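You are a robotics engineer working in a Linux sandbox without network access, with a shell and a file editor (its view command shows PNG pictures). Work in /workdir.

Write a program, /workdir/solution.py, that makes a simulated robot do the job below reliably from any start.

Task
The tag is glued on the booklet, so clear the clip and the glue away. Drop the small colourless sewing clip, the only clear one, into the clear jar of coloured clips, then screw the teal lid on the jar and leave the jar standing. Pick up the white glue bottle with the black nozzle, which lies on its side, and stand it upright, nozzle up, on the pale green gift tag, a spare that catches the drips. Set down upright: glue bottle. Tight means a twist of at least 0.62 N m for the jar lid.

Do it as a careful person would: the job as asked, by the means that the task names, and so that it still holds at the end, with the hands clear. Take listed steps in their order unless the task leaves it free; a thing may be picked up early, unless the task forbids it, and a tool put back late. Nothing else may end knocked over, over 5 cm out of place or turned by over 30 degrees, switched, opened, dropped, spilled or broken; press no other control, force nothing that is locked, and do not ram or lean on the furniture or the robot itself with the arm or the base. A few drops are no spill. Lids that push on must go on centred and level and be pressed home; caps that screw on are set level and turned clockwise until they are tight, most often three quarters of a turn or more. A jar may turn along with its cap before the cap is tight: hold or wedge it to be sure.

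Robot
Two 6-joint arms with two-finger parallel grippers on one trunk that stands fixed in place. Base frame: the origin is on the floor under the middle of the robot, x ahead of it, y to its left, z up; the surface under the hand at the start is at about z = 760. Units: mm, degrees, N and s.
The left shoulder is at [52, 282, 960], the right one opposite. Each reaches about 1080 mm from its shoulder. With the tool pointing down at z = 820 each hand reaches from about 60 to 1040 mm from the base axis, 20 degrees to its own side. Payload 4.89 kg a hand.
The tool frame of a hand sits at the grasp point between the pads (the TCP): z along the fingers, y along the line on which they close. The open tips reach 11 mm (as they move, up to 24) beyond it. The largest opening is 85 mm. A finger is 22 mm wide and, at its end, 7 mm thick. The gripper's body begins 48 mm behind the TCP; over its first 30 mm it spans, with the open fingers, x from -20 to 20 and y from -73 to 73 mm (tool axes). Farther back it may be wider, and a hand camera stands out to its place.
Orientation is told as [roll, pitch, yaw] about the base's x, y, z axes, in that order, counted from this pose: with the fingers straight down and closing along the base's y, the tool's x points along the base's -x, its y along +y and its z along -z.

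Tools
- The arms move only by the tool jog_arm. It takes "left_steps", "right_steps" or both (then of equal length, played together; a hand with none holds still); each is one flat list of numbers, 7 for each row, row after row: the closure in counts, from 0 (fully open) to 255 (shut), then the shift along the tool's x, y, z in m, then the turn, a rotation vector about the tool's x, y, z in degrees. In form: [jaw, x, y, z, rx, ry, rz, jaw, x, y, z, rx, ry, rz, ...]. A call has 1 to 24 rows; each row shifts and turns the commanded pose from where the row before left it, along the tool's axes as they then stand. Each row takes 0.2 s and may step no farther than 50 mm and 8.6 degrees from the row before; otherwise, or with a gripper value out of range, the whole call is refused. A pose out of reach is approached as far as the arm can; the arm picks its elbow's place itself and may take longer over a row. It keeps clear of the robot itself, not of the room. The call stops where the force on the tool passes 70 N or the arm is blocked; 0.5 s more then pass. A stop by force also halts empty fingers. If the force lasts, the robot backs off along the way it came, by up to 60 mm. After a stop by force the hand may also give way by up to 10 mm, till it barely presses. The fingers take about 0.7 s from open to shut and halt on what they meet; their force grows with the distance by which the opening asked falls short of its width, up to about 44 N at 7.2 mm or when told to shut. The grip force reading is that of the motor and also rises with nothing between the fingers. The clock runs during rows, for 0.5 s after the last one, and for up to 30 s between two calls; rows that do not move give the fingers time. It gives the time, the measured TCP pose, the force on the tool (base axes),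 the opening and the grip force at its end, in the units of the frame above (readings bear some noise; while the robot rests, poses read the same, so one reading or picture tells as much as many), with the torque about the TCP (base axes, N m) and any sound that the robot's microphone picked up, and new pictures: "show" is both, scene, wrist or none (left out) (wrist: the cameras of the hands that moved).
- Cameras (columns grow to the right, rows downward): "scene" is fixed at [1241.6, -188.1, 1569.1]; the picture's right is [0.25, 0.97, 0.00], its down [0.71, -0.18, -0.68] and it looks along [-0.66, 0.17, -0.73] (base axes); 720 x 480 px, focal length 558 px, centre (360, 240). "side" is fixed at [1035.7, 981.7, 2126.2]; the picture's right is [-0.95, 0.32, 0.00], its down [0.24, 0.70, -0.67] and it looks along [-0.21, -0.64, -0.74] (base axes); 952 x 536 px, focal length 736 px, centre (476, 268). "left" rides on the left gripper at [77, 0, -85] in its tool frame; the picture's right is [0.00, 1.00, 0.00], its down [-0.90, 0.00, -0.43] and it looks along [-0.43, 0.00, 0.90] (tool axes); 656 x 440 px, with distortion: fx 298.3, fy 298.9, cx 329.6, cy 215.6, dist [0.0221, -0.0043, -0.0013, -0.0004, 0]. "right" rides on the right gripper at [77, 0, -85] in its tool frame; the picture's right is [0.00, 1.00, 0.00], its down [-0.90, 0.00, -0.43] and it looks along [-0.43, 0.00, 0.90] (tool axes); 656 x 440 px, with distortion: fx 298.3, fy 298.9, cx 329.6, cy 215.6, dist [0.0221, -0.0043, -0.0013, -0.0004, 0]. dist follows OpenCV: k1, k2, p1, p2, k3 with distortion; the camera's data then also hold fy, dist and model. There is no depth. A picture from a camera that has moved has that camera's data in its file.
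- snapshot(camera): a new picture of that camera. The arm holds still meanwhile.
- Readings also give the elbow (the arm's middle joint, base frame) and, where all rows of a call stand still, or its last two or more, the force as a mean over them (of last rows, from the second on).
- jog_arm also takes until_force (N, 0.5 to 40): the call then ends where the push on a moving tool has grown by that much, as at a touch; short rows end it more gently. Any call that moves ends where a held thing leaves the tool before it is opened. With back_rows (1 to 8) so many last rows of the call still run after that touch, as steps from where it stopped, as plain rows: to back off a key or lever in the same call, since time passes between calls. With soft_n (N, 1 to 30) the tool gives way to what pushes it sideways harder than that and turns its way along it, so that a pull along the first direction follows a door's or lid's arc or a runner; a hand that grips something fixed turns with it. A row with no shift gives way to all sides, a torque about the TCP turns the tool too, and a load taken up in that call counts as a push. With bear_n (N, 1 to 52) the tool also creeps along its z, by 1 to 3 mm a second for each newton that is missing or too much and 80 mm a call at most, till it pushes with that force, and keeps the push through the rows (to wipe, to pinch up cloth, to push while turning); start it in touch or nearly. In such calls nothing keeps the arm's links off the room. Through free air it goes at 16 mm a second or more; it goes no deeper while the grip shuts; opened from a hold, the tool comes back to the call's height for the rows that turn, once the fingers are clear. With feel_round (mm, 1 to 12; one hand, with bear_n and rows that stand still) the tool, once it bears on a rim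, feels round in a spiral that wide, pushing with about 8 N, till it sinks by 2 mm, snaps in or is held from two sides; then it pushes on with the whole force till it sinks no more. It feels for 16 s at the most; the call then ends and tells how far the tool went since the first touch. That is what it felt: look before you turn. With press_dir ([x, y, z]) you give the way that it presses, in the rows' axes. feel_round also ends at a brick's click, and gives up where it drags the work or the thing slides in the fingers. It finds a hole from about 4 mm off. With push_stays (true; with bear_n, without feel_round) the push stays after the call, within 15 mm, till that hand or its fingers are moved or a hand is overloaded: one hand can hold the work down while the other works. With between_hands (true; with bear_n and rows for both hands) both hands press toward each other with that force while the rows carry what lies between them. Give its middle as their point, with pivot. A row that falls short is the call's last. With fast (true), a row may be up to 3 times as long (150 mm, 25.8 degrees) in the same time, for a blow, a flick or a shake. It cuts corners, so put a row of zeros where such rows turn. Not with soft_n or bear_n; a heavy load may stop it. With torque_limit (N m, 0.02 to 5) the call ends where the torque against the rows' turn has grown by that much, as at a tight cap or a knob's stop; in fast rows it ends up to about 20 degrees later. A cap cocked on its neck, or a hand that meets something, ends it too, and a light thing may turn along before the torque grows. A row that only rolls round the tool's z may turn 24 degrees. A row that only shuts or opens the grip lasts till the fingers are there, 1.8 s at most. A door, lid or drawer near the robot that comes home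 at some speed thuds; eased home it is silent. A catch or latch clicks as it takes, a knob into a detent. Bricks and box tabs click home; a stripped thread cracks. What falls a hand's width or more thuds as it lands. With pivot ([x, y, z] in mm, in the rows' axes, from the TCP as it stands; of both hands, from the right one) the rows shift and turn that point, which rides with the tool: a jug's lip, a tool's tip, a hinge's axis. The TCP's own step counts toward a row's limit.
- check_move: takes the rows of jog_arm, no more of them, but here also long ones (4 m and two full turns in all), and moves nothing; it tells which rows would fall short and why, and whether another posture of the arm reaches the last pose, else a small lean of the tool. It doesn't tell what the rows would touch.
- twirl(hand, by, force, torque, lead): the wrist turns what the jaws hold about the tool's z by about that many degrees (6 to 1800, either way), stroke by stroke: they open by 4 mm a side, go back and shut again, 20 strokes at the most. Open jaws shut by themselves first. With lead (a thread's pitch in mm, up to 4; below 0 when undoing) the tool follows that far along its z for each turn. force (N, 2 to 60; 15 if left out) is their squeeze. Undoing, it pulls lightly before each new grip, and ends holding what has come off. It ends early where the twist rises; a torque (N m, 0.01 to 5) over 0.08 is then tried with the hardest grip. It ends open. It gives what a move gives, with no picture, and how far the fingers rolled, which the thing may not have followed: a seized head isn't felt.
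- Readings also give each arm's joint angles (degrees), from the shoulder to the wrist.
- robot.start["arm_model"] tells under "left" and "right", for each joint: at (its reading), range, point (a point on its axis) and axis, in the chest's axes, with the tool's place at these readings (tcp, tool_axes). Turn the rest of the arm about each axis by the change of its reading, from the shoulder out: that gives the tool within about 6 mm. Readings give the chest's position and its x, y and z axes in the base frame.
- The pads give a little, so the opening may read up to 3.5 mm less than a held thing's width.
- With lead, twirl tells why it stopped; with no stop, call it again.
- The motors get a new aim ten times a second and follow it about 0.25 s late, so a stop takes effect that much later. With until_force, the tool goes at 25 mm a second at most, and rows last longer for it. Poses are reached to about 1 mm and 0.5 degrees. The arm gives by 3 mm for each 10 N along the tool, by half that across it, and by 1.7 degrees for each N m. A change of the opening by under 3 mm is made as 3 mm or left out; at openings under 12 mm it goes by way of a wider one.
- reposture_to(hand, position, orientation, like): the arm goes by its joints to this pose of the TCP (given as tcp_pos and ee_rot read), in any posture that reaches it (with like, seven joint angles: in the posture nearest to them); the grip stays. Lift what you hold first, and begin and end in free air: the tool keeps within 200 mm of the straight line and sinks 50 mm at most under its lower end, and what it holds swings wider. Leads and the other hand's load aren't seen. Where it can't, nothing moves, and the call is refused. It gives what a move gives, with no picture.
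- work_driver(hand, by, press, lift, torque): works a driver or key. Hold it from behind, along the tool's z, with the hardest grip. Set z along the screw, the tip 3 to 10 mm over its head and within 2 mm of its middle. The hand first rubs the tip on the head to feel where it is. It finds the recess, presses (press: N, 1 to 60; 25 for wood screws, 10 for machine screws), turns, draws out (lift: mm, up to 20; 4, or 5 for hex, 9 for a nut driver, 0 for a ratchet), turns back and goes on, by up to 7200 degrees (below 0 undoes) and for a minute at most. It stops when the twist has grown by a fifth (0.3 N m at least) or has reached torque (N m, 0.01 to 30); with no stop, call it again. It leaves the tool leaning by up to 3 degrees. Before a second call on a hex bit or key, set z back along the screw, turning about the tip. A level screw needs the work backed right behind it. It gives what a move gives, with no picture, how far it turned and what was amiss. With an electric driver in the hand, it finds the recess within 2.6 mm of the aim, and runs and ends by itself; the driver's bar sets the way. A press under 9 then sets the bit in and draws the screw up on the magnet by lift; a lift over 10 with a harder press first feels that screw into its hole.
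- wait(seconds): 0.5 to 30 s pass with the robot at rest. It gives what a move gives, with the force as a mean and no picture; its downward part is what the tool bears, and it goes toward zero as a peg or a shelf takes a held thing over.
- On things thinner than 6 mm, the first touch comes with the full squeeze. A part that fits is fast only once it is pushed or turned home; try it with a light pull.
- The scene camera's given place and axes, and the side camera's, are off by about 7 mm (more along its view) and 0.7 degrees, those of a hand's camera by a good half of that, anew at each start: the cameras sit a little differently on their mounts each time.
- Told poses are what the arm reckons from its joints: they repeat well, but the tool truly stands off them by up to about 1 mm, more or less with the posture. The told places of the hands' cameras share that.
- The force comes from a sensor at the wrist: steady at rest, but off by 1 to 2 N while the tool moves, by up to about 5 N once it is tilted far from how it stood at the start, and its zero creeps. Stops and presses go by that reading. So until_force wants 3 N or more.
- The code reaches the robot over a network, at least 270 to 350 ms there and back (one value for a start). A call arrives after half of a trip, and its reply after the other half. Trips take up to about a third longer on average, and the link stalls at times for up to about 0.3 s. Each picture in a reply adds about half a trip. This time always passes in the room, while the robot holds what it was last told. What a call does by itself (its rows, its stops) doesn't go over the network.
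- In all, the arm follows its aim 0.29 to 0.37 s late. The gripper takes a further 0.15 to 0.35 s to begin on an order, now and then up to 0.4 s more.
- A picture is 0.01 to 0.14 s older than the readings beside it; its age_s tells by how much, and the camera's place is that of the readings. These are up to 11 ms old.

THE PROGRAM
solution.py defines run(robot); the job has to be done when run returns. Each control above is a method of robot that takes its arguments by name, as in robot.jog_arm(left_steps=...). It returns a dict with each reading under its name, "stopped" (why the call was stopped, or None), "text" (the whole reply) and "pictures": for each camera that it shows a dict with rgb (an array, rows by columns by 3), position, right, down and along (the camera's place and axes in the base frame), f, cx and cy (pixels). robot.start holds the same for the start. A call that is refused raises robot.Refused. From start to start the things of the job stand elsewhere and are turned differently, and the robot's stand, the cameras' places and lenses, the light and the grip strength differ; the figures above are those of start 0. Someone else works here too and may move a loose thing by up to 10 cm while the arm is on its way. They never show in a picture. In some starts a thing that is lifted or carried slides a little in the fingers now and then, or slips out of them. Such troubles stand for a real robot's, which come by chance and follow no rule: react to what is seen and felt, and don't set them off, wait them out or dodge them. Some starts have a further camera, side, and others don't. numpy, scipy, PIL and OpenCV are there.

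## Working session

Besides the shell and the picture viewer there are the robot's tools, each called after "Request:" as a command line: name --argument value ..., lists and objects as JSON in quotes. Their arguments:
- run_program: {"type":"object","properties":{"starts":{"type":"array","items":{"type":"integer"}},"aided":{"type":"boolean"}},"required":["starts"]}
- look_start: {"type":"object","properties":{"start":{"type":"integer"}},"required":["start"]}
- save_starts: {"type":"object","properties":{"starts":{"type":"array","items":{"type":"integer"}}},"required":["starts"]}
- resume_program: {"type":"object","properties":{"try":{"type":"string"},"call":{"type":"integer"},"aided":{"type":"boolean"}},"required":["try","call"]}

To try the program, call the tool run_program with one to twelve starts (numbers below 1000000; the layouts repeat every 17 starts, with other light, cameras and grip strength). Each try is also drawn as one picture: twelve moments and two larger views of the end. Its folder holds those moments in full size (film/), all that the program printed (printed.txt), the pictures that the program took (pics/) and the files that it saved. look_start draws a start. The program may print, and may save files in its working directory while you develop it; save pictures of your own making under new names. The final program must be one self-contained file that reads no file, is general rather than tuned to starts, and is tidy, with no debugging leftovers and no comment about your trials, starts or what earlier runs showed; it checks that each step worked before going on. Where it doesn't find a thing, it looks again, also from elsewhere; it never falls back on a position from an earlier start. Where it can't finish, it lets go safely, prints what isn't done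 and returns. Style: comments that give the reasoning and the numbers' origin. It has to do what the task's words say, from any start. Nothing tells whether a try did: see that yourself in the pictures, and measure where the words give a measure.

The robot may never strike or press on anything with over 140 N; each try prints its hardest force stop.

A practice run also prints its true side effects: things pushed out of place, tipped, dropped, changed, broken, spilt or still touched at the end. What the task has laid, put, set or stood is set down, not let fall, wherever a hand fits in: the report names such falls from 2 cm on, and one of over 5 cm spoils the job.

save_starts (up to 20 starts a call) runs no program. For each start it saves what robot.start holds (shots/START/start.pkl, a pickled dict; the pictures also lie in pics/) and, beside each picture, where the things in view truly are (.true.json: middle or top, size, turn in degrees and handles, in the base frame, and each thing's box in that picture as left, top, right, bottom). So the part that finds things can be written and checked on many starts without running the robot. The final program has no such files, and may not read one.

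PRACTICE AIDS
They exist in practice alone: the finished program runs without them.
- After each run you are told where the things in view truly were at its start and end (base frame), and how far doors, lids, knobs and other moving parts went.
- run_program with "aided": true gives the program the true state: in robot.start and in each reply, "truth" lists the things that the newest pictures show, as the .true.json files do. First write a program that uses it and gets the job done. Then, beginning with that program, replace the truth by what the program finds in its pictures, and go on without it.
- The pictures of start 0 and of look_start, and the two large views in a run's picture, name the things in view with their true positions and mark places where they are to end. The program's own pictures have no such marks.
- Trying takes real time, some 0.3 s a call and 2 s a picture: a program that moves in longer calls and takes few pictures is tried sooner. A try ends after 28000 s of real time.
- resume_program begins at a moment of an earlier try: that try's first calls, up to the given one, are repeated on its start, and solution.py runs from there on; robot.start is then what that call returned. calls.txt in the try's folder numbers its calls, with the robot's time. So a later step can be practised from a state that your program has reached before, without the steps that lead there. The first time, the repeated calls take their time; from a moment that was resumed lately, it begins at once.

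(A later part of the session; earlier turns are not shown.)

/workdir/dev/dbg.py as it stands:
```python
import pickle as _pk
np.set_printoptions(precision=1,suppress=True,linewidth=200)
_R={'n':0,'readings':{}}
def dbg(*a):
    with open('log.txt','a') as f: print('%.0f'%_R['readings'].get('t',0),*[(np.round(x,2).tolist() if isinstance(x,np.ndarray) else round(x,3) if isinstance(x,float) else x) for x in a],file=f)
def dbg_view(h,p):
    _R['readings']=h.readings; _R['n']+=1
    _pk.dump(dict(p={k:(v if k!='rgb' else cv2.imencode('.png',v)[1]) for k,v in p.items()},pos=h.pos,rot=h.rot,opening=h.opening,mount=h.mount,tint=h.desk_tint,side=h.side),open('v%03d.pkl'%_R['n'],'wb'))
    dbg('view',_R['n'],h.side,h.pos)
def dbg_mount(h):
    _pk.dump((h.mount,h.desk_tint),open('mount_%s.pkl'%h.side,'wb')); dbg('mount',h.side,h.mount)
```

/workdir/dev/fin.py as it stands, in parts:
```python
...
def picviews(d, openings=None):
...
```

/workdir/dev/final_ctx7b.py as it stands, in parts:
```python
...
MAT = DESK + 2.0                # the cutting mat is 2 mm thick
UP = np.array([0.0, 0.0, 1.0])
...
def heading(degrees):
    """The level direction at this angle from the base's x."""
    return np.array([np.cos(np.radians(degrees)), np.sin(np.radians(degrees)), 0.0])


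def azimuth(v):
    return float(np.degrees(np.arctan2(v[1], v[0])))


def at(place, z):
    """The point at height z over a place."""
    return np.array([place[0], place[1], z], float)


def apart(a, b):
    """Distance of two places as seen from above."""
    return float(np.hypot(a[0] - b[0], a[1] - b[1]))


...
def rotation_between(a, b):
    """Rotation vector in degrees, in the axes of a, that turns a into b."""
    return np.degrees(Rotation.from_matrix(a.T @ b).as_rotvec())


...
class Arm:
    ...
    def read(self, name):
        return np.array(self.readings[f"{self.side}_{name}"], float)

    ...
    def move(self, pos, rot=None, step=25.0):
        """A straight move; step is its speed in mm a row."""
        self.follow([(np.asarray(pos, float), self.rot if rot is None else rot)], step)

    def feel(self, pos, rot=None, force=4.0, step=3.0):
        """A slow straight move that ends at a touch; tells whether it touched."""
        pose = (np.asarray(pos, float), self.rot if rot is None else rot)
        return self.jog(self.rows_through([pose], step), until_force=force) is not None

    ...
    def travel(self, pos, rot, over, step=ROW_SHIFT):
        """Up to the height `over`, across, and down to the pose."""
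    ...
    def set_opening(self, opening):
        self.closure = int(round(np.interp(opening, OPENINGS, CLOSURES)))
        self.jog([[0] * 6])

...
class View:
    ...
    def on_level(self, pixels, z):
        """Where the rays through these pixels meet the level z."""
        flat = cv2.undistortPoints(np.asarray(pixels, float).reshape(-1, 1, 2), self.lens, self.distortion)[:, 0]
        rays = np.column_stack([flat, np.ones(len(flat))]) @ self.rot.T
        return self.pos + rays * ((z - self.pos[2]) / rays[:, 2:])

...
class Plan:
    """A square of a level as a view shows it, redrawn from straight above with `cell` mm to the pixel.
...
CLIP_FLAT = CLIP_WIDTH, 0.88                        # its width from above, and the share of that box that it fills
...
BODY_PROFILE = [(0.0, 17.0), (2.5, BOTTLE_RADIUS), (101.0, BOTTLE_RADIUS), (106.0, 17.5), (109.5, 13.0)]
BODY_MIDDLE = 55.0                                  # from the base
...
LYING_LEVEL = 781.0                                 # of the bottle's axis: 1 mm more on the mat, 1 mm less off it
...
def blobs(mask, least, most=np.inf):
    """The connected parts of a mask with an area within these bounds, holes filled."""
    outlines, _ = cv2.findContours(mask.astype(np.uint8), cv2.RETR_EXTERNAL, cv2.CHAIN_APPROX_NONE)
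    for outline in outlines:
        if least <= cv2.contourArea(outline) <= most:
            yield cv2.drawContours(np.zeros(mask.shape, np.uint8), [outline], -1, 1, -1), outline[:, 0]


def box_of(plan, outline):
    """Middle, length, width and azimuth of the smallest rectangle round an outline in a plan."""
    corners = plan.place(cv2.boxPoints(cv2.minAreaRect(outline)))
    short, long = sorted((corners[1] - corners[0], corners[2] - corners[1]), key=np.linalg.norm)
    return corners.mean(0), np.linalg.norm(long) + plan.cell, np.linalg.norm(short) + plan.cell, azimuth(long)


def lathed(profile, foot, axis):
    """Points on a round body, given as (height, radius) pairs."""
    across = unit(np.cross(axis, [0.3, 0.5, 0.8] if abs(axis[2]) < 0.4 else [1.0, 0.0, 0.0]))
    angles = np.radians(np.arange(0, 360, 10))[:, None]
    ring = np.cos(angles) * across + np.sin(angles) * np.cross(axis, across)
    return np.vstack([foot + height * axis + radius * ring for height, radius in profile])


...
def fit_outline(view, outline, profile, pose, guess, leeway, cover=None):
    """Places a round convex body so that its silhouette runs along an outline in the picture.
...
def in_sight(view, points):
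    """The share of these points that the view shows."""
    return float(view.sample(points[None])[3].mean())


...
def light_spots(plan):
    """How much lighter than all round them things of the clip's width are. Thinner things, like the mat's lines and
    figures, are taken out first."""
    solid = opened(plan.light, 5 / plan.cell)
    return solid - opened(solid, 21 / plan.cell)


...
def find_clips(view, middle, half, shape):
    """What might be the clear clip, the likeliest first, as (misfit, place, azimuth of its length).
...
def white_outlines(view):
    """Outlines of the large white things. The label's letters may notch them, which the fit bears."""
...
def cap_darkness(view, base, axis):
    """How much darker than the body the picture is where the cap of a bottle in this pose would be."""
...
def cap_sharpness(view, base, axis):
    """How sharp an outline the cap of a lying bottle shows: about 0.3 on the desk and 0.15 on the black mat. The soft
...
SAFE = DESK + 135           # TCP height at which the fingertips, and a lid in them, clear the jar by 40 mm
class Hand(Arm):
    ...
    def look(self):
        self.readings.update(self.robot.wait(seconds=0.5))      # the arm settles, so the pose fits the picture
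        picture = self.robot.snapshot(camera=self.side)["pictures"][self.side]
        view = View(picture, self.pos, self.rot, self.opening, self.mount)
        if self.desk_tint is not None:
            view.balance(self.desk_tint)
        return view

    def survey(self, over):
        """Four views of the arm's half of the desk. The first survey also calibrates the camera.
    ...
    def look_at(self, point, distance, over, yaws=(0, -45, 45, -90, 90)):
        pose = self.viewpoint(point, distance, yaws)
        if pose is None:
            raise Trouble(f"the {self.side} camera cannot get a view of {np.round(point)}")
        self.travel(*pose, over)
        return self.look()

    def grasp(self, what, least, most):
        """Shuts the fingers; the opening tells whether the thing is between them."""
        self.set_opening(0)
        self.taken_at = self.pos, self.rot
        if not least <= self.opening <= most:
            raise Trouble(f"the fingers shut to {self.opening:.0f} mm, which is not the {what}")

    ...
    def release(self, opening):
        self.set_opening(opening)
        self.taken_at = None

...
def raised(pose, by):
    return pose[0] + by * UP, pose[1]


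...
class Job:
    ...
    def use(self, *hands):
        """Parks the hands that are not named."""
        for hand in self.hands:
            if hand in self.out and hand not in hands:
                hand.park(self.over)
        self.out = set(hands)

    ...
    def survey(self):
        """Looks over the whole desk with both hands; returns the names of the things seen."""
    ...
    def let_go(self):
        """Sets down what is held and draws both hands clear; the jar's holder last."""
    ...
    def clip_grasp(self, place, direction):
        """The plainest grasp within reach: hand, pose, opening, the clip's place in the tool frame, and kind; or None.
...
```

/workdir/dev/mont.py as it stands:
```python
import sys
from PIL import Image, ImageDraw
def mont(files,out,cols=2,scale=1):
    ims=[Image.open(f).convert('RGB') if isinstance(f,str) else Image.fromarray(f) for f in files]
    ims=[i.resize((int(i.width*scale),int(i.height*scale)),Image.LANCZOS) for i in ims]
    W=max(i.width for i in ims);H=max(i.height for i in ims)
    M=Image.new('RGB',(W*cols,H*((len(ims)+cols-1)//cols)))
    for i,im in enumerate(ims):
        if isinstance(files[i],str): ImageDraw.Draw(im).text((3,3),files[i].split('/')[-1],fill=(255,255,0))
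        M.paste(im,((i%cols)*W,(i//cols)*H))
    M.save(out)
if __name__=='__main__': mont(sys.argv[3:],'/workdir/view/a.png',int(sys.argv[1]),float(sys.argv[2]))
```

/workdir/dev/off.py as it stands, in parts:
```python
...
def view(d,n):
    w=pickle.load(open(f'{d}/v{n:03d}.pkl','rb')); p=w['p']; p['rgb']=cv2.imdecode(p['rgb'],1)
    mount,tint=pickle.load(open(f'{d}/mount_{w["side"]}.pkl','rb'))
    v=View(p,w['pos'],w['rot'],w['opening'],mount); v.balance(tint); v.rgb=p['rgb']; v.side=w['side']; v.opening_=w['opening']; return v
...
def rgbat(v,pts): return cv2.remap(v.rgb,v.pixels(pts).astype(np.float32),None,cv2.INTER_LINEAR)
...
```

```bash
cd /workdir && cat > /tmp/t.py <<'E'
exec(open('/workdir/dev/fin.py').read())
V=picviews('runs/043_start83',{n:60 for n in (45,64,69,75,82,87,102,117,133,138,146)})
ims=[]
for n in (9,13,18,28,32,37):
    v=V[n]; im=v.rgb.copy()
    for o in white_outlines(v):
        cv2.polylines(im,[o],True,(0,255,0),1)
        flat=v.on_level(o,LYING_LEVEL)[:,:2]
        if apart(flat.mean(0),(990,0))<50:
            L=np.linalg.svd(flat-flat.mean(0),full_matrices=False)[2][0]
            lying=lambda values:(at(values, LYING_LEVEL) - BODY_MIDDLE * heading(values[2]), heading(values[2]))
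            for way in(1,-1):
                pose,share=fit_outline(v,o,BODY_PROFILE,lying,[*(flat.min(0) + flat.max(0)) / 2, azimuth(way * L)],20.)
                print(n,round(np.ptp(flat@L)),pose,round(share,2),round(cap_darkness(v,*pose),2),round(cap_sharpness(v,*pose),3),in_sight(v, lathed(BODY_PROFILE[:1], *pose)))
    ims.append(im)
mont(ims,'view/a.png',3,0.7)
v=V[75]; plan=Plan(v,(907,85),40,MAT+4,0.5); li=light_spots(plan)
for level in (0.15,0.3,0.5,0.7):
    for blob,o in blobs((li>level)&plan.seen,130*4,1e9):
        inside=blob>0; place,l,w,dr=box_of(plan,o); red,blue=plan.red[inside],plan.blue[inside]
        print(level,place,round(l,1),round(w,1),round(dr),inside.sum()/4/l/w,np.mean((np.abs(red + 0.11) < 0.09) & (np.abs(blue) < 0.08)),np.median(red),np.median(blue))
print(find_clips(v,(907,85),130,CLIP_FLAT))
cv2.imwrite('view/b.png',cv2.resize(np.hstack([rgbat(v,plan.points)[...,::-1],cv2.cvtColor(np.clip(li*255,0,255).astype(np.uint8),cv2.COLOR_GRAY2BGR)]),None,fx=3,fy=3))
E
OMP_NUM_THREADS=1 python3 /tmp/t.py
```

```text
18 123 (array([959.59, -47.45, 781.  ]), array([0.58, 0.81, 0.  ])) 0.81 1.9 0.0 0.9444444444444444
18 123 (array([1022.5 ,   39.87,  781.  ]), array([-0.59, -0.81,  0.  ])) 0.7 0.0 0.0 1.0
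37 116 (array([1023.71,   38.78,  781.  ]), array([-0.6, -0.8,  0. ])) 0.83 0.98 0.0 0.5277777777777778
37 116 (array([959.68, -48.08, 781.  ]), array([0.59, 0.81, 0.  ])) 0.89 0.0 0.0 1.0
0.15 [910.29  86.57 766.  ] 37.2 18.5 71 0.6984798706880164 0.9937727036844837 -0.0971794 0.015902013
0.3 [910.17  86.69 766.  ] 36.4 17.1 71 0.6929559495466151 0.9988432620011567 -0.09864442 0.016208973
0.5 [913.27  93.1  766.  ] 20.8 13.9 66 0.7752282006221394 1.0 -0.10002195 0.016935425
0.5 [905.52  76.9  766.  ] 14.0 13.4 56 0.7971968339648882 1.0 -0.10073963 0.016596144
0.7 [913.15  93.3  766.  ] 20.0 13.0 63 0.766824481387304 1.0 -0.101003 0.017114552
[(1.6989858991690223, array([1007.2,   22.1,  766. ]), 175.60130151095464), (2.7855785654870155, array([913.27,  93.1 , 766.  ]), 66.03749572580041), (2.8631405820968445, array([995.56,   8.95, 766.  ]), 175.2363527139811)]
```

View /workdir/view/a.png

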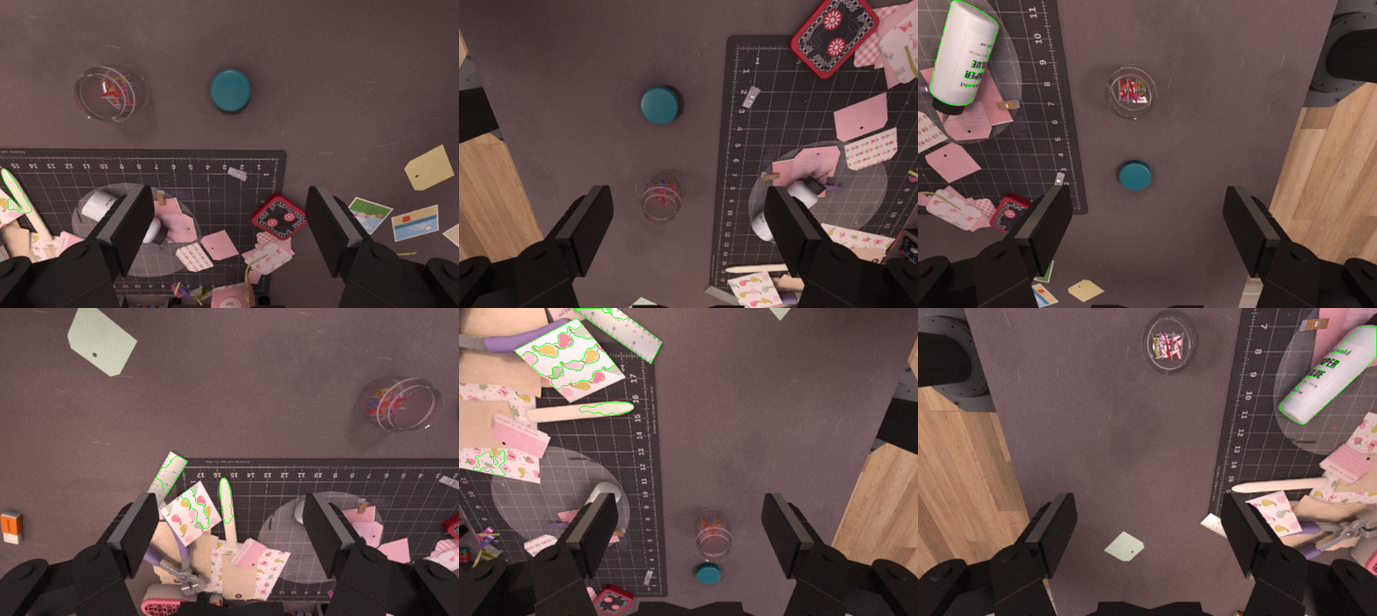

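View /workdir/view/b.png

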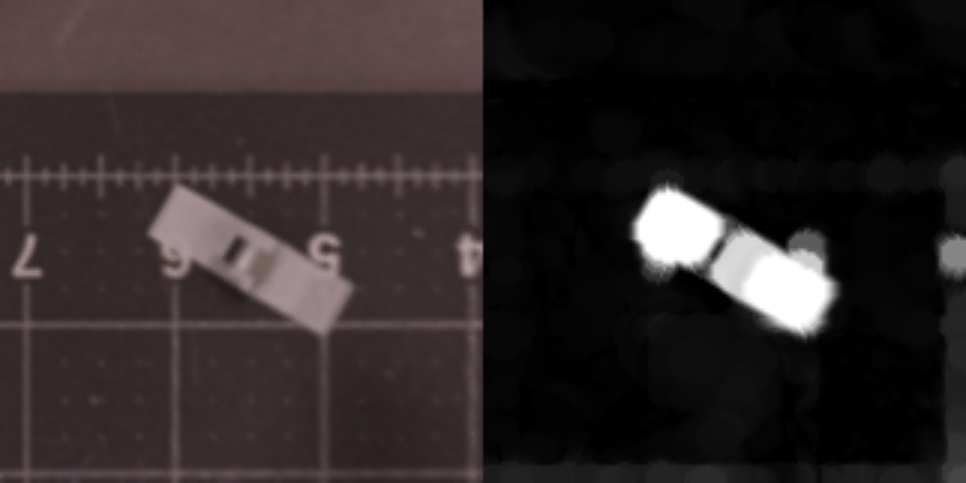

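```bash
cd /workdir && cat dev/scat.py | head -50; grep -n "def dbg" -B2 -A14 dev/*.py dev/build.sh | head -60; cat dev/build.sh; ls -d runs/*/ | wc -l; ls runs/*/v000.pkl | wc -l; ls runs/*/v???.pkl | wc -l; nproc
```

```text
# ---- practice only: lays the bottle down at random near the tag or the jar, then stands it again
def run(robot):
    class R:
        Refused=robot.Refused
        def __getattr__(s,k): return getattr(robot,k)
    r=R(); r.start=dict(robot.start); r.start['pictures']={k:robot.snapshot(camera=k)['pictures'][k] for k in('left','right')}
    job=Job(r); job.over=DESK+220; job.survey(); hand=job.right
    rng=np.random.default_rng(SEED)
    def scatter():
        job.locate_bottle(); base,axis=job.bottle
        for _ in range(4000):
            c=job.tag if rng.random()<0.65 else job.jar
            mid=c+rng.uniform(20,150)*heading(rng.uniform(0,360)); ax=heading(rng.uniform(0,360)); nb=at(mid,779)-70*ax
            pts=nb+np.arange(0,151,15)[:,None]*ax
            if pts[:,0].min()<job.jar[0]-200 or pts[:,0].max()>job.jar[0]+75 or pts[:,1].min()<-430 or min(apart(p,job.jar) for p in pts)<70: continue
            if upright(axis): grasp=job.bottle_grasp(base,axis,-heading(rng.uniform(-100,100))); end=job.bottle_grasp(nb,ax,UP)
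            else:
                lean=rng.choice([-35,-25,-15,15]); grasp=job.bottle_grasp(base,axis,UP,55,lean); end=job.bottle_grasp(nb,ax,UP,55,lean)
            if hand.solve(*grasp) is None or hand.solve(*end) is None or np.linalg.norm(rotation_between(grasp[1],end[1]))>150: continue
            if not job.fits(grasp,8) or not job.fits(end,4): continue
            way=job.carry(hand,grasp,end,base,axis)
            if way is None: continue
            job.relay_bottle(hand,grasp,way,end); dbg('SCATTER',job.bottle[0],azimuth(job.bottle[1]),'tag',job.tag)
            job.bottle=job.bottle[0]+rng.uniform(50,100)*heading(rng.uniform(0,360)),job.bottle[1]
            return
        raise Trouble('no scatter')
    for k in range(CYCLES):
        for step in (scatter,job.stand_bottle):
            for _ in range(5):
                try: step(); dbg('OK',step.__name__); break
                except (Trouble,robot.Refused) as t:
                    print(k,step.__name__,str(t)[:70]); dbg('TROUBLE',t); job.let_go()
    job.let_go()
dev/dbg.py-2-np.set_printoptions(precision=1,suppress=True,linewidth=200)
dev/dbg.py-3-_R={'n':0,'readings':{}}
dev/dbg.py:4:def dbg(*a):
dev/dbg.py-5-    with open('log.txt','a') as f: print('%.0f'%_R['readings'].get('t',0),*[(np.round(x,2).tolist() if isinstance(x,np.ndarray) else round(x,3) if isinstance(x,float) else x) for x in a],file=f)
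dev/dbg.py:6:def dbg_view(h,p):
dev/dbg.py-7-    _R['readings']=h.readings; _R['n']+=1
dev/dbg.py-8-    _pk.dump(dict(p={k:(v if k!='rgb' else cv2.imencode('.png',v)[1]) for k,v in p.items()},pos=h.pos,rot=h.rot,opening=h.opening,mount=h.mount,tint=h.desk_tint,side=h.side),open('v%03d.pkl'%_R['n'],'wb'))
dev/dbg.py-9-    dbg('view',_R['n'],h.side,h.pos)
dev/dbg.py:10:def dbg_mount(h):
dev/dbg.py-11-    _pk.dump((h.mount,h.desk_tint),open('mount_%s.pkl'%h.side,'wb')); dbg('mount',h.side,h.mount)
--
dev/off.py-6-for f in sorted(glob.glob('dev/p[1-9]_*.py')): exec(compile(open(f).read(),f,'exec'))
dev/off.py-7-np.set_printoptions(precision=2,suppress=True,linewidth=200)
dev/off.py:8:def dbg(*a): pass
dev/off.py-9-def loud():
dev/off.py-10-    global dbg
dev/off.py-11-    dbg=print
dev/off.py-12-def rundir(r,s): return f'runs/{int(r):03d}_start{s}'
dev/off.py-13-def view(d,n):
dev/off.py-14-    w=pickle.load(open(f'{d}/v{n:03d}.pkl','rb')); p=w['p']; p['rgb']=cv2.imdecode(p['rgb'],1)
dev/off.py-15-    mount,tint=pickle.load(open(f'{d}/mount_{w["side"]}.pkl','rb'))
dev/off.py-16-    v=View(p,w['pos'],w['rot'],w['opening'],mount); v.balance(tint); v.rgb=p['rgb']; v.side=w['side']; v.opening_=w['opening']; return v
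dev/off.py-17-def allviews(d): return [view(d,int(f[-7:-4])) for f in sorted(glob.glob(d+'/v???.pkl'))]
dev/off.py-18-def show(d,ns,cols=3,scale=0.8):
dev/off.py-19-    ims=[]
dev/off.py-20-    for n in ns:
dev/off.py-21-        im=view(d,n).rgb.copy(); cv2.putText(im,str(n),(5,20),0,0.7,(255,255,0),2); ims.append(im)
dev/off.py-22-    mont(ims,'view/a.png',cols,scale)
--
dev/t22.py-1-exec(open('/workdir/dev/off.py').read())
dev/t22.py:2:def dbg(*a):
dev/t22.py-3-    if a[0]=='on tag' or a[0]=='   bottle?' and apart(a[1][0],tr)<15 and upright(a[1][1]): print('     ',a[0],[np.round(x,2) for x in a[-2:]],end='')
dev/t22.py-4-for s,ns,tr in ((0,(33,34,35,36,39,44,45),(676,-191)),(1,(33,34,35,36),(558,-53)),(2,(32,33,34,35,38,43),(687,-359))):
dev/t22.py-5-    for n in ns:
dev/t22.py-6-        v=view(rundir(15,s),n); r=find_bottle(v); print(s,n,r and (r[0][:2]-tr,r[1],on_tag(v,r[0])))
dev/t22.py-7-for s,n,tr in ((0,32,(676,-191)),(1,32,(558,-53)),(2,31,(687,-359))):
dev/t22.py-8-    v=view(rundir(15,s),n); r=find_upright_bottle(v,at(tr,DESK),UP); print(r[0][:2]-tr,r[1],on_tag(v,at(tr,DESK)))
--
dev/t43.py-1-exec(open('/workdir/dev/off.py').read())
dev/t43.py-2-rec=[]
dev/t43.py:3:def dbg(*a):
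dev/t43.py-4-    if a[0].strip()=='bottle?': rec.append(a[1:])
dev/t43.py-5-out=[]
dev/t43.py-6-for d in sorted(glob.glob('runs/034_start*')+glob.glob('runs/031_start*')+glob.glob('runs/024_start*')):
dev/t43.py-7-    for f in sorted(glob.glob(d+'/v???.pkl')):
dev/t43.py-8-        n=int(f[-7:-4]); v=view(d,n)
dev/t43.py-9-        if v.pos[2]<1000: continue
dev/t43.py-10-        rec.clear(); r=find_bottle(v)
dev/t43.py-11-        if r is None or upright(r[1]): continue
dev/t43.py-12-        good=[x for x in rec if x[0] is r][0]
dev/t43.py-13-        mid=r[0]+55*r[1]
dev/t43.py-14-        oth=[x for x in rec if not upright(x[0][1]) and x[0][1]@r[1]<-0.9 and apart(x[0][0]+55*x[0][1],mid)<25]
dev/t43.py-15-        ends=in_sight(v,np.array([r[0]+a*r[1] for a in range(-20,131,10)]))
dev/t43.py-16-        out.append((d[5:],n,r[0][:2],azimuth(r[1]),good[1],good[2],oth[0][1] if oth else -1,oth[0][2] if oth else -1,ends))
dev/t43.py-17-pickle.dump(out,open('/tmp/t43.pkl','wb'))
--
dev/t45.py-2-# collects both-direction fits once
dev/t45.py-3-rec=[]
dev/t45.py:4:def dbg(*a):
dev/t45.py-5-    if a[0].strip()=='bottle?': rec.append(a[1:])
#!/bin/bash
# build.sh [final] [extra.py] : joins the parts; without "final" the log calls stay in
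cd /workdir
if [ "$1" = final ]; then cat dev/p[1-9]_*.py | grep -vE '^\s*dbg(_view|_mount)?\(' > solution.py
else cat dev/p1_*.py dev/dbg.py dev/p[2-9]_*.py $1 > solution.py; fi
python3 -m py_compile solution.py && wc -l solution.py
122
0
2737
2ls: cannot access 'runs/*/v000.pkl': No such file or directory
```

```bash
cd /workdir && cat > dev/scatclip.py <<'E'

# ---- practice only: lays the clip down at random, mostly on the mat's figures, and looks at it from close and afar
def run(robot):
    class R:
        Refused=robot.Refused
        def __getattr__(s,k): return getattr(robot,k)
    r=R(); r.start=dict(robot.start); r.start['pictures']={k:robot.snapshot(camera=k)['pictures'][k] for k in('left','right')}
    job=Job(r); job.survey()
    rng=np.random.default_rng(SEED)
    _,place,direction=job.clips[0]
    job.clip_grips=job.clip_grips[:1]
    for k in range(CYCLES):
        try:
            hand,pose,opening,held,grip=job.clip_grasp(place,direction)
            job.use(hand); hand.set_opening(60)
            hand.look_at(place,300,job.over); dbg('WIDE',_R['n'],place,float(direction))
            hand.travel(*raised(pose,55),job.over)
            close=[c for c in find_clips(hand.look(),place,130,CLIP_FLAT) if apart(c[1],place)<25]
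            dbg('CLOSE',_R['n'],place,float(direction),close[:1])
            if close and close[0][0]<1.8:
                _,place,direction=close[0]; h,pose,opening,held,grip=job.clip_grasp(place,direction)
                if h is not hand: continue
            hand.set_opening(opening); hand.move(*raised(pose,35),step=12.); hand.feel(*raised(pose,-6)); hand.move(hand.pos+UP)
            hand.grasp('clip',5,31); hand.move(hand.pos+25*UP)
            while True:
                u=rng.random()
                new=job.jar+(np.array([rng.uniform(100,116),rng.uniform(-110,160),0]) if u<0.8 else np.array([rng.uniform(70,150),rng.uniform(60,160),0]))
                d=rng.uniform(-90,90); g=job.clip_grasp(at(new,MAT+4),d)
                if g is not None and g[0] is hand and abs(g[1][1][2,2])>0.9 and np.linalg.norm(rotation_between(hand.rot,g[1][1]))<150: break
            end=g[1]; hand.travel(*raised(end,20),SAFE-20); hand.feel(*raised(end,-6)); hand.release(opening); hand.move(hand.pos+40*UP)
            place,direction=at(new,MAT+4),d
        except Trouble as t:
            print(k,str(t)[:70]); job.let_go(); job.survey()
            if not job.clips: break
            _,place,direction=job.clips[0]
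    job.let_go()
E
for s in 1; do (cat dev/scatclip.py; echo "SEED=$s;CYCLES=22") > /tmp/h.py; dev/build.sh /tmp/h.py; done
```

```text
1753 solution.py
```

Request:
resume_program --try "043_start86" --call 1

```text
start 86: the program ran to its end; ended at 878 s after 497 calls; force stops 0; side effects: none; picture: runs/044_start86/film.png
truly, at the start (base frame, mm): sewing clip middle [849.0, -7.0, 765.0], turned -61.0 degrees; clip jar middle [750.0, 30.0, 793.0], turned -90.0 degrees; glue bottle middle [951.0, 14.0, 782.0], turned 146.0 degrees; plain gift tag middle [566.0, -57.0, 760.0], turned -105.0 degrees; pear card middle [925.0, -218.0, 776.0], turned 23.0 degrees; offcut card middle [929.0, -271.0, 760.0], turned 19.0 degrees; jar lid middle [750.0, 160.0, 766.0], turned -90.0 degrees; tag end middle [540.0, -50.0, 760.0], turned to 0.0 degrees (shut 0.0, open 80.0); ruler middle [966.0, -321.0, 762.0], turned -33.0 degrees; bone folder middle [936.0, -161.0, 765.0], turned -174.0 degrees; plain gift tag middle [860.0, 462.0, 760.0], turned 38.0 degrees; rubber stamp middle [850.0, -560.0, 792.0], turned -80.0 degrees; tag end middle [876.0, 440.0, 760.0], turned to 0.0 degrees (shut 0.0, open 80.0); clip jaw middle [749.0, 26.0, 789.0], turned to -0.0 degrees (shut 0.0, open 32.0); sewing clip middle [752.0, 28.0, 789.0], turned -90.0 degrees; clip jaw middle [752.0, 22.0, 779.0], turned to -0.0 degrees (shut 0.0, open 32.0)
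truly, at the end (base frame, mm): sewing clip middle [853.0, -22.0, 765.0], turned -15.0 degrees; clip jar middle [750.0, 30.0, 793.0], turned -90.0 degrees; glue bottle middle [951.0, 14.0, 782.0], turned 146.0 degrees; plain gift tag middle [566.0, -57.0, 760.0], turned -105.0 degrees
truly, parts that move: tag end turns from 0 (shut) to 80 (open) degrees: 0 at the start, 0 to 0 on the way, 0 at the end; tag end turns from 0 (shut) to 80 (open) degrees: 0 at the start, 0 to 0 on the way, 0 at the end; clip jaw turns from 0 (shut) to 32 (open) degrees: -0 at the start, -0 to -0 on the way, -0 at the end; clip jaw turns from 0 (shut) to 32 (open) degrees: -0 at the start, -0 to -0 on the way, -0 at the end; tag end turns from 0 (shut) to 80 (open) degrees: 0 at the start, 0 to 0 on the way, 0 at the end; clip jaw turns from 0 (shut) to 32 (open) degrees: -0 at the start, -0 to -0 on the way, -0 at the end; clip jaw turns from 0 (shut) to 32 (open) degrees: -0 at the start, -0 to -0 on the way, -0 at the end; clip jaw turns from 0 (shut) to 32 (open) degrees: -0 at the start, -0 to -0 on the way, -0 at the end
```

```bash
cd /workdir && grep -E "CLOSE" runs/044_start86/log.txt | cut -c1-150; (cat dev/scatclip.py; echo "SEED=2;CYCLES=24") > /tmp/h.py; dev/build.sh /tmp/h.py
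```

```text
75 CLOSE 10 [849.2, -6.9, 766.0] 116.565 [(0.6996115482808071, array([848.7,  -5.9, 766. ]), 118.44291998538996)]
115 CLOSE 12 [864.5, -41.3, 766.0] 80.757 [(1.0198541969732589, array([863.9, -42. , 766. ]), 80.96048972256978)]
152 CLOSE 14 [861.91, 1.64, 766.0] -8.37 [(0.7694955517020595, array([862.3,   1.8, 766. ]), 171.4692563446593)]
187 CLOSE 16 [855.74, -25.29, 766.0] -42.784 [(0.7232345695098509, array([855.5, -25. , 766. ]), 138.50351949597254)]
223 CLOSE 18 [862.13, -28.57, 766.0] -75.321 [(0.7337162873007821, array([862.2, -28.7, 766. ]), 104.47031391340975)]
259 CLOSE 20 [849.38, -9.35, 766.0] -14.186 [(0.9983718998758224, array([849.6,  -9.2, 766. ]), 165.96372572099162)]
293 CLOSE 22 [855.17, -50.6, 766.0] -53.417 [(0.8473491168466265, array([855.5, -50.1, 766. ]), 126.86989448965483)]
329 CLOSE 24 [854.32, 4.3, 766.0] 13.806 [(2.0160042466110117, array([854.7,   2.6, 766. ]), 12.875000673383981)]
367 CLOSE 26 [857.11, -22.76, 766.0] -66.115 [(0.7395420849919028, array([857.3, -22.7, 766. ]), 115.20109005223304)]
404 CLOSE 28 [861.85, -0.58, 766.0] 48.379 [(0.8219828414687147, array([862.2,   0.4, 766. ]), 47.86239362817058)]
438 CLOSE 30 [862.84, -46.62, 766.0] 42.046 [(1.0442079155766122, array([862.6, -46.4, 766. ]), 45.0)]
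474 CLOSE 32 [855.57, -17.61, 766.0] 61.421 [(1.6598852568264852, array([855.4, -17.1, 766. ]), 60.6422386233059)]
510 CLOSE 34 [856.38, -23.72, 766.0] 72.9 [(0.9442415146507562, array([855.7, -23.8, 766. ]), 74.05461288565216)]
546 CLOSE 36 [861.46, -73.08, 766.0] -9.574 [(1.5469050577437748, array([861.8, -74.3, 766. ]), 171.25384252137792)]
581 CLOSE 38 [856.92, -45.77, 766.0] -49.949 [(0.6614250615879496, array([857.1, -46. , 766. ]), 130.10091506137516)]
624 CLOSE 40 [853.31, -59.92, 766.0] 83.316 [(0.916207727915914, array([853.1, -60.1, 766. ]), 81.8698887019632)]
660 CLOSE 42 [864.52, -38.55, 766.0] 1.855 [(0.8030772394601501, array([865. , -37.9, 766. ]), 1.8476154668529725)]
697 CLOSE 44 [860.77, -5.62, 766.0] -65.856 [(0.9008804475988006, array([861.1,  -4.9, 766. ]), 113.19861335664373)]
736 CLOSE 46 [852.09, -28.44, 766.0] 6.655 [(0.7483114557154159, array([852.4, -27.8, 766. ]), 8.13008469225267)]
775 CLOSE 48 [855.06, -54.96, 766.0] 17.914 [(1.0686230711440687, array([856.4, -54.1, 766. ]), 19.79889821112239)]
814 CLOSE 50 [853.52, -2.38, 766.0] -72.411 [(0.6708679146113515, array([853.6,  -2.4, 766. ]), 108.43497845899705)]
848 CLOSE 52 [860.26, -38.01, 766.0] -20.582 [(0.8997141484748471, array([859.6, -37.5, 766. ]), 158.19859343760953)]
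1753 solution.py
```

Request:
resume_program --try "043_start83" --call 1

```text
start 83: the program ran to its end; ended at 1148 s after 647 calls; force stops 0; side effects: none; picture: runs/045_start83/film.png
truly, at the start (base frame, mm): sewing clip middle [920.0, 171.0, 765.0], turned -110.0 degrees; clip jar middle [800.0, 30.0, 793.0], turned -90.0 degrees; glue bottle middle [1001.0, 14.0, 782.0], turned 146.0 degrees; plain gift tag middle [731.0, -302.0, 760.0], turned 51.0 degrees; jar lid middle [800.0, 160.0, 766.0], turned -90.0 degrees; tag end middle [752.0, -319.0, 760.0], turned to 0.0 degrees (shut 0.0, open 80.0)
truly, at the end (base frame, mm): sewing clip middle [907.0, 84.0, 765.0], turned -39.0 degrees; clip jar middle [800.0, 30.0, 793.0], turned -90.0 degrees; glue bottle middle [1001.0, 14.0, 782.0], turned 146.0 degrees; plain gift tag middle [731.0, -302.0, 760.0], turned 51.0 degrees
truly, parts that move: tag end turns from 0 (shut) to 80 (open) degrees: 0 at the start, 0 to 0 on the way, 0 at the end; clip jaw turns from 0 (shut) to 32 (open) degrees: -0 at the start, -0 to -0 on the way, -0 at the end; clip jaw turns from 0 (shut) to 32 (open) degrees: -0 at the start, -0 to -0 on the way, -0 at the end; clip jaw turns from 0 (shut) to 32 (open) degrees: -0 at the start, -0 to -0 on the way, -0 at the end; clip jaw turns from 0 (shut) to 32 (open) degrees: -0 at the start, -0 to -0 on the way, -0 at the end; clip jaw turns from 0 (shut) to 32 (open) degrees: -0 at the start, -0 to -0 on the way, -0 at the end; clip jaw turns from 0 (shut) to 32 (open) degrees: -0 at the start, -0 to -0 on the way, -0 at the end; clip jaw turns from 0 (shut) to 32 (open) degrees: 2 at the start, 2 to 2 on the way, 2 at the end
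0 the fingers shut to 0 mm, which is not the clip
10 the left arm was stopped in row 2 (left hand): the held thing left the
14 the fingers shut to 0 mm, which is not the clip
21 the left arm was stopped in row 2 (left hand): the held thing left the
```

```bash
cd /workdir && grep -E "CLOSE" runs/045_start83/log.txt | cut -c1-150 | sed 's/array//; s/, 766.0//; s/, 766. //'; cat > dev/clipset.py <<'E'
exec(open('/workdir/dev/off.py').read())
import re
def clipset():
    out=[]
    for d in ('runs/044_start86','runs/045_start83'):
        for l in open(d+'/log.txt'):
            m=re.match(r'\d+ (WIDE|CLOSE) (\d+) \[([-\d.]+), ([-\d.]+), [\d.]+\] ([-\d.]+)',l)
            if m: out.append((d,m[1],int(m[2]),np.array([float(m[3]),float(m[4]),766]),float(m[5])))
    return out
E
cat > /tmp/t.py <<'E'
exec(open('/workdir/dev/clipset.py').read())
ims=[]
for d,k,n,p,a in clipset():
    if k=='CLOSE' and '045' in d:
        v=view(d,n); plan=Plan(v,p,35,766,0.4); im=np.ascontiguousarray(rgbat(v,plan.points)); im=np.clip(im*1.4,0,255).astype(np.uint8); cv2.putText(im,str(n),(3,15),0,0.5,(255,255,0),1); ims.append(im)
mont(ims,'view/a.png',7,1.0)
E
python3 /tmp/t.py
```

```text
81 CLOSE 10 [920.07, 171.17] 68.199 [(1.3447134283279132, ([920.4, 172.1]), 69.44394246683838)]
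174 CLOSE 20 [910.28, 85.63] 59.744 [(1.9293233303802166, ([909.8,  86.4]), 63.43495449996348)]
212 CLOSE 22 [905.13, 138.93] -73.455 [(2.018746324675847, ([903.9, 143.1]), 105.70865593722279)]
247 CLOSE 24 [912.01, -30.18] -80.074 [(1.0146262537608424, ([912.9, -33.5]), 98.32566444539742)]
281 CLOSE 26 [910.87, 70.9] -62.989 [(0.9431562919322285, ([909.4,  74. ]), 117.55282303430829)]
315 CLOSE 28 [911.06, 33.24] 23.973 [(1.5182640826309801, ([909.6,  33. ]), 23.74948799965596)]
350 CLOSE 30 [925.0, 128.25] -56.295 [(0.9842830487901114, ([924.7, 128.3]), 122.73522395923895)]
386 CLOSE 32 [908.53, 159.71] 49.602 [(1.004080430506141, ([904.4, 155.7]), 48.81405960762703)]
419 CLOSE 34 [915.14, 46.23] 34.877 [(1.018074801543343, ([919.7,  50.4]), 34.99201200872821)]
452 CLOSE 36 [913.94, 93.08] -16.822 [(1.2318165053793007, ([910.9,  94.5]), 164.0546234879953)]
484 CLOSE 38 [909.85, 151.86] -11.126 [(1.1056402626488704, ([905.3, 152.3]), 168.69009362342615)]
578 CLOSE 48 [837.75, 209.75] 45.0 [(2.4436501886197126, ([838.8, 207.8]), 52.696065522548835)]
615 CLOSE 50 [905.38, 60.58] -51.08 [(2.1936156578841612, ([912.6,  54.4]), 120.25646962958486)]
647 CLOSE 52 [900.57, 108.94] -7.842 [(3.39297084700434, ([905.4, 106.6]), 170.5376804493118)]
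686 CLOSE 54 [936.77, 127.92] 85.262 [(2.181930093685547, ([936.7, 107.1]), 71.56504225601319)]
782 CLOSE 64 [928.47, 94.8] 50.71 [(0.8662207833005375, ([927.6,  94.9]), 51.340200233908845)]
818 CLOSE 66 [912.25, 29.34] -54.689 [(1.1476374050405589, ([909.5,  32.6]), 125.13420707572718)]
852 CLOSE 68 [902.9, 82.43] -69.726 [(0.8910696783951338, ([900. ,  90.4]), 109.65382501562624)]
889 CLOSE 70 [909.92, 55.48] 78.722 [(0.8665867383162412, ([910.1,  54.7]), 78.69007818773949)]
924 CLOSE 72 [909.19, 86.06] 1.179 [(0.738239039670167, ([904.2,  86.3]), 0.0)]
953 CLOSE 74 [888.13, 158.3] 9.917 [(0.6924014915226231, ([878., 170., 766.]), 160.25316037466158)]
988 CLOSE 76 [904.74, 169.74] 51.222 [(0.9258167131530455, ([903.8, 169.3]), 49.63547048216338)]
1085 CLOSE 86 [802.8, 275.4] 116.565 [(0.8892727351681621, ([803.4, 276.8]), 119.05460409907714)]
1119 CLOSE 88 [901.18, 24.19] -24.113 [(1.2468163593819692, ([907.6,  22.9]), 157.16633914264276)]
```

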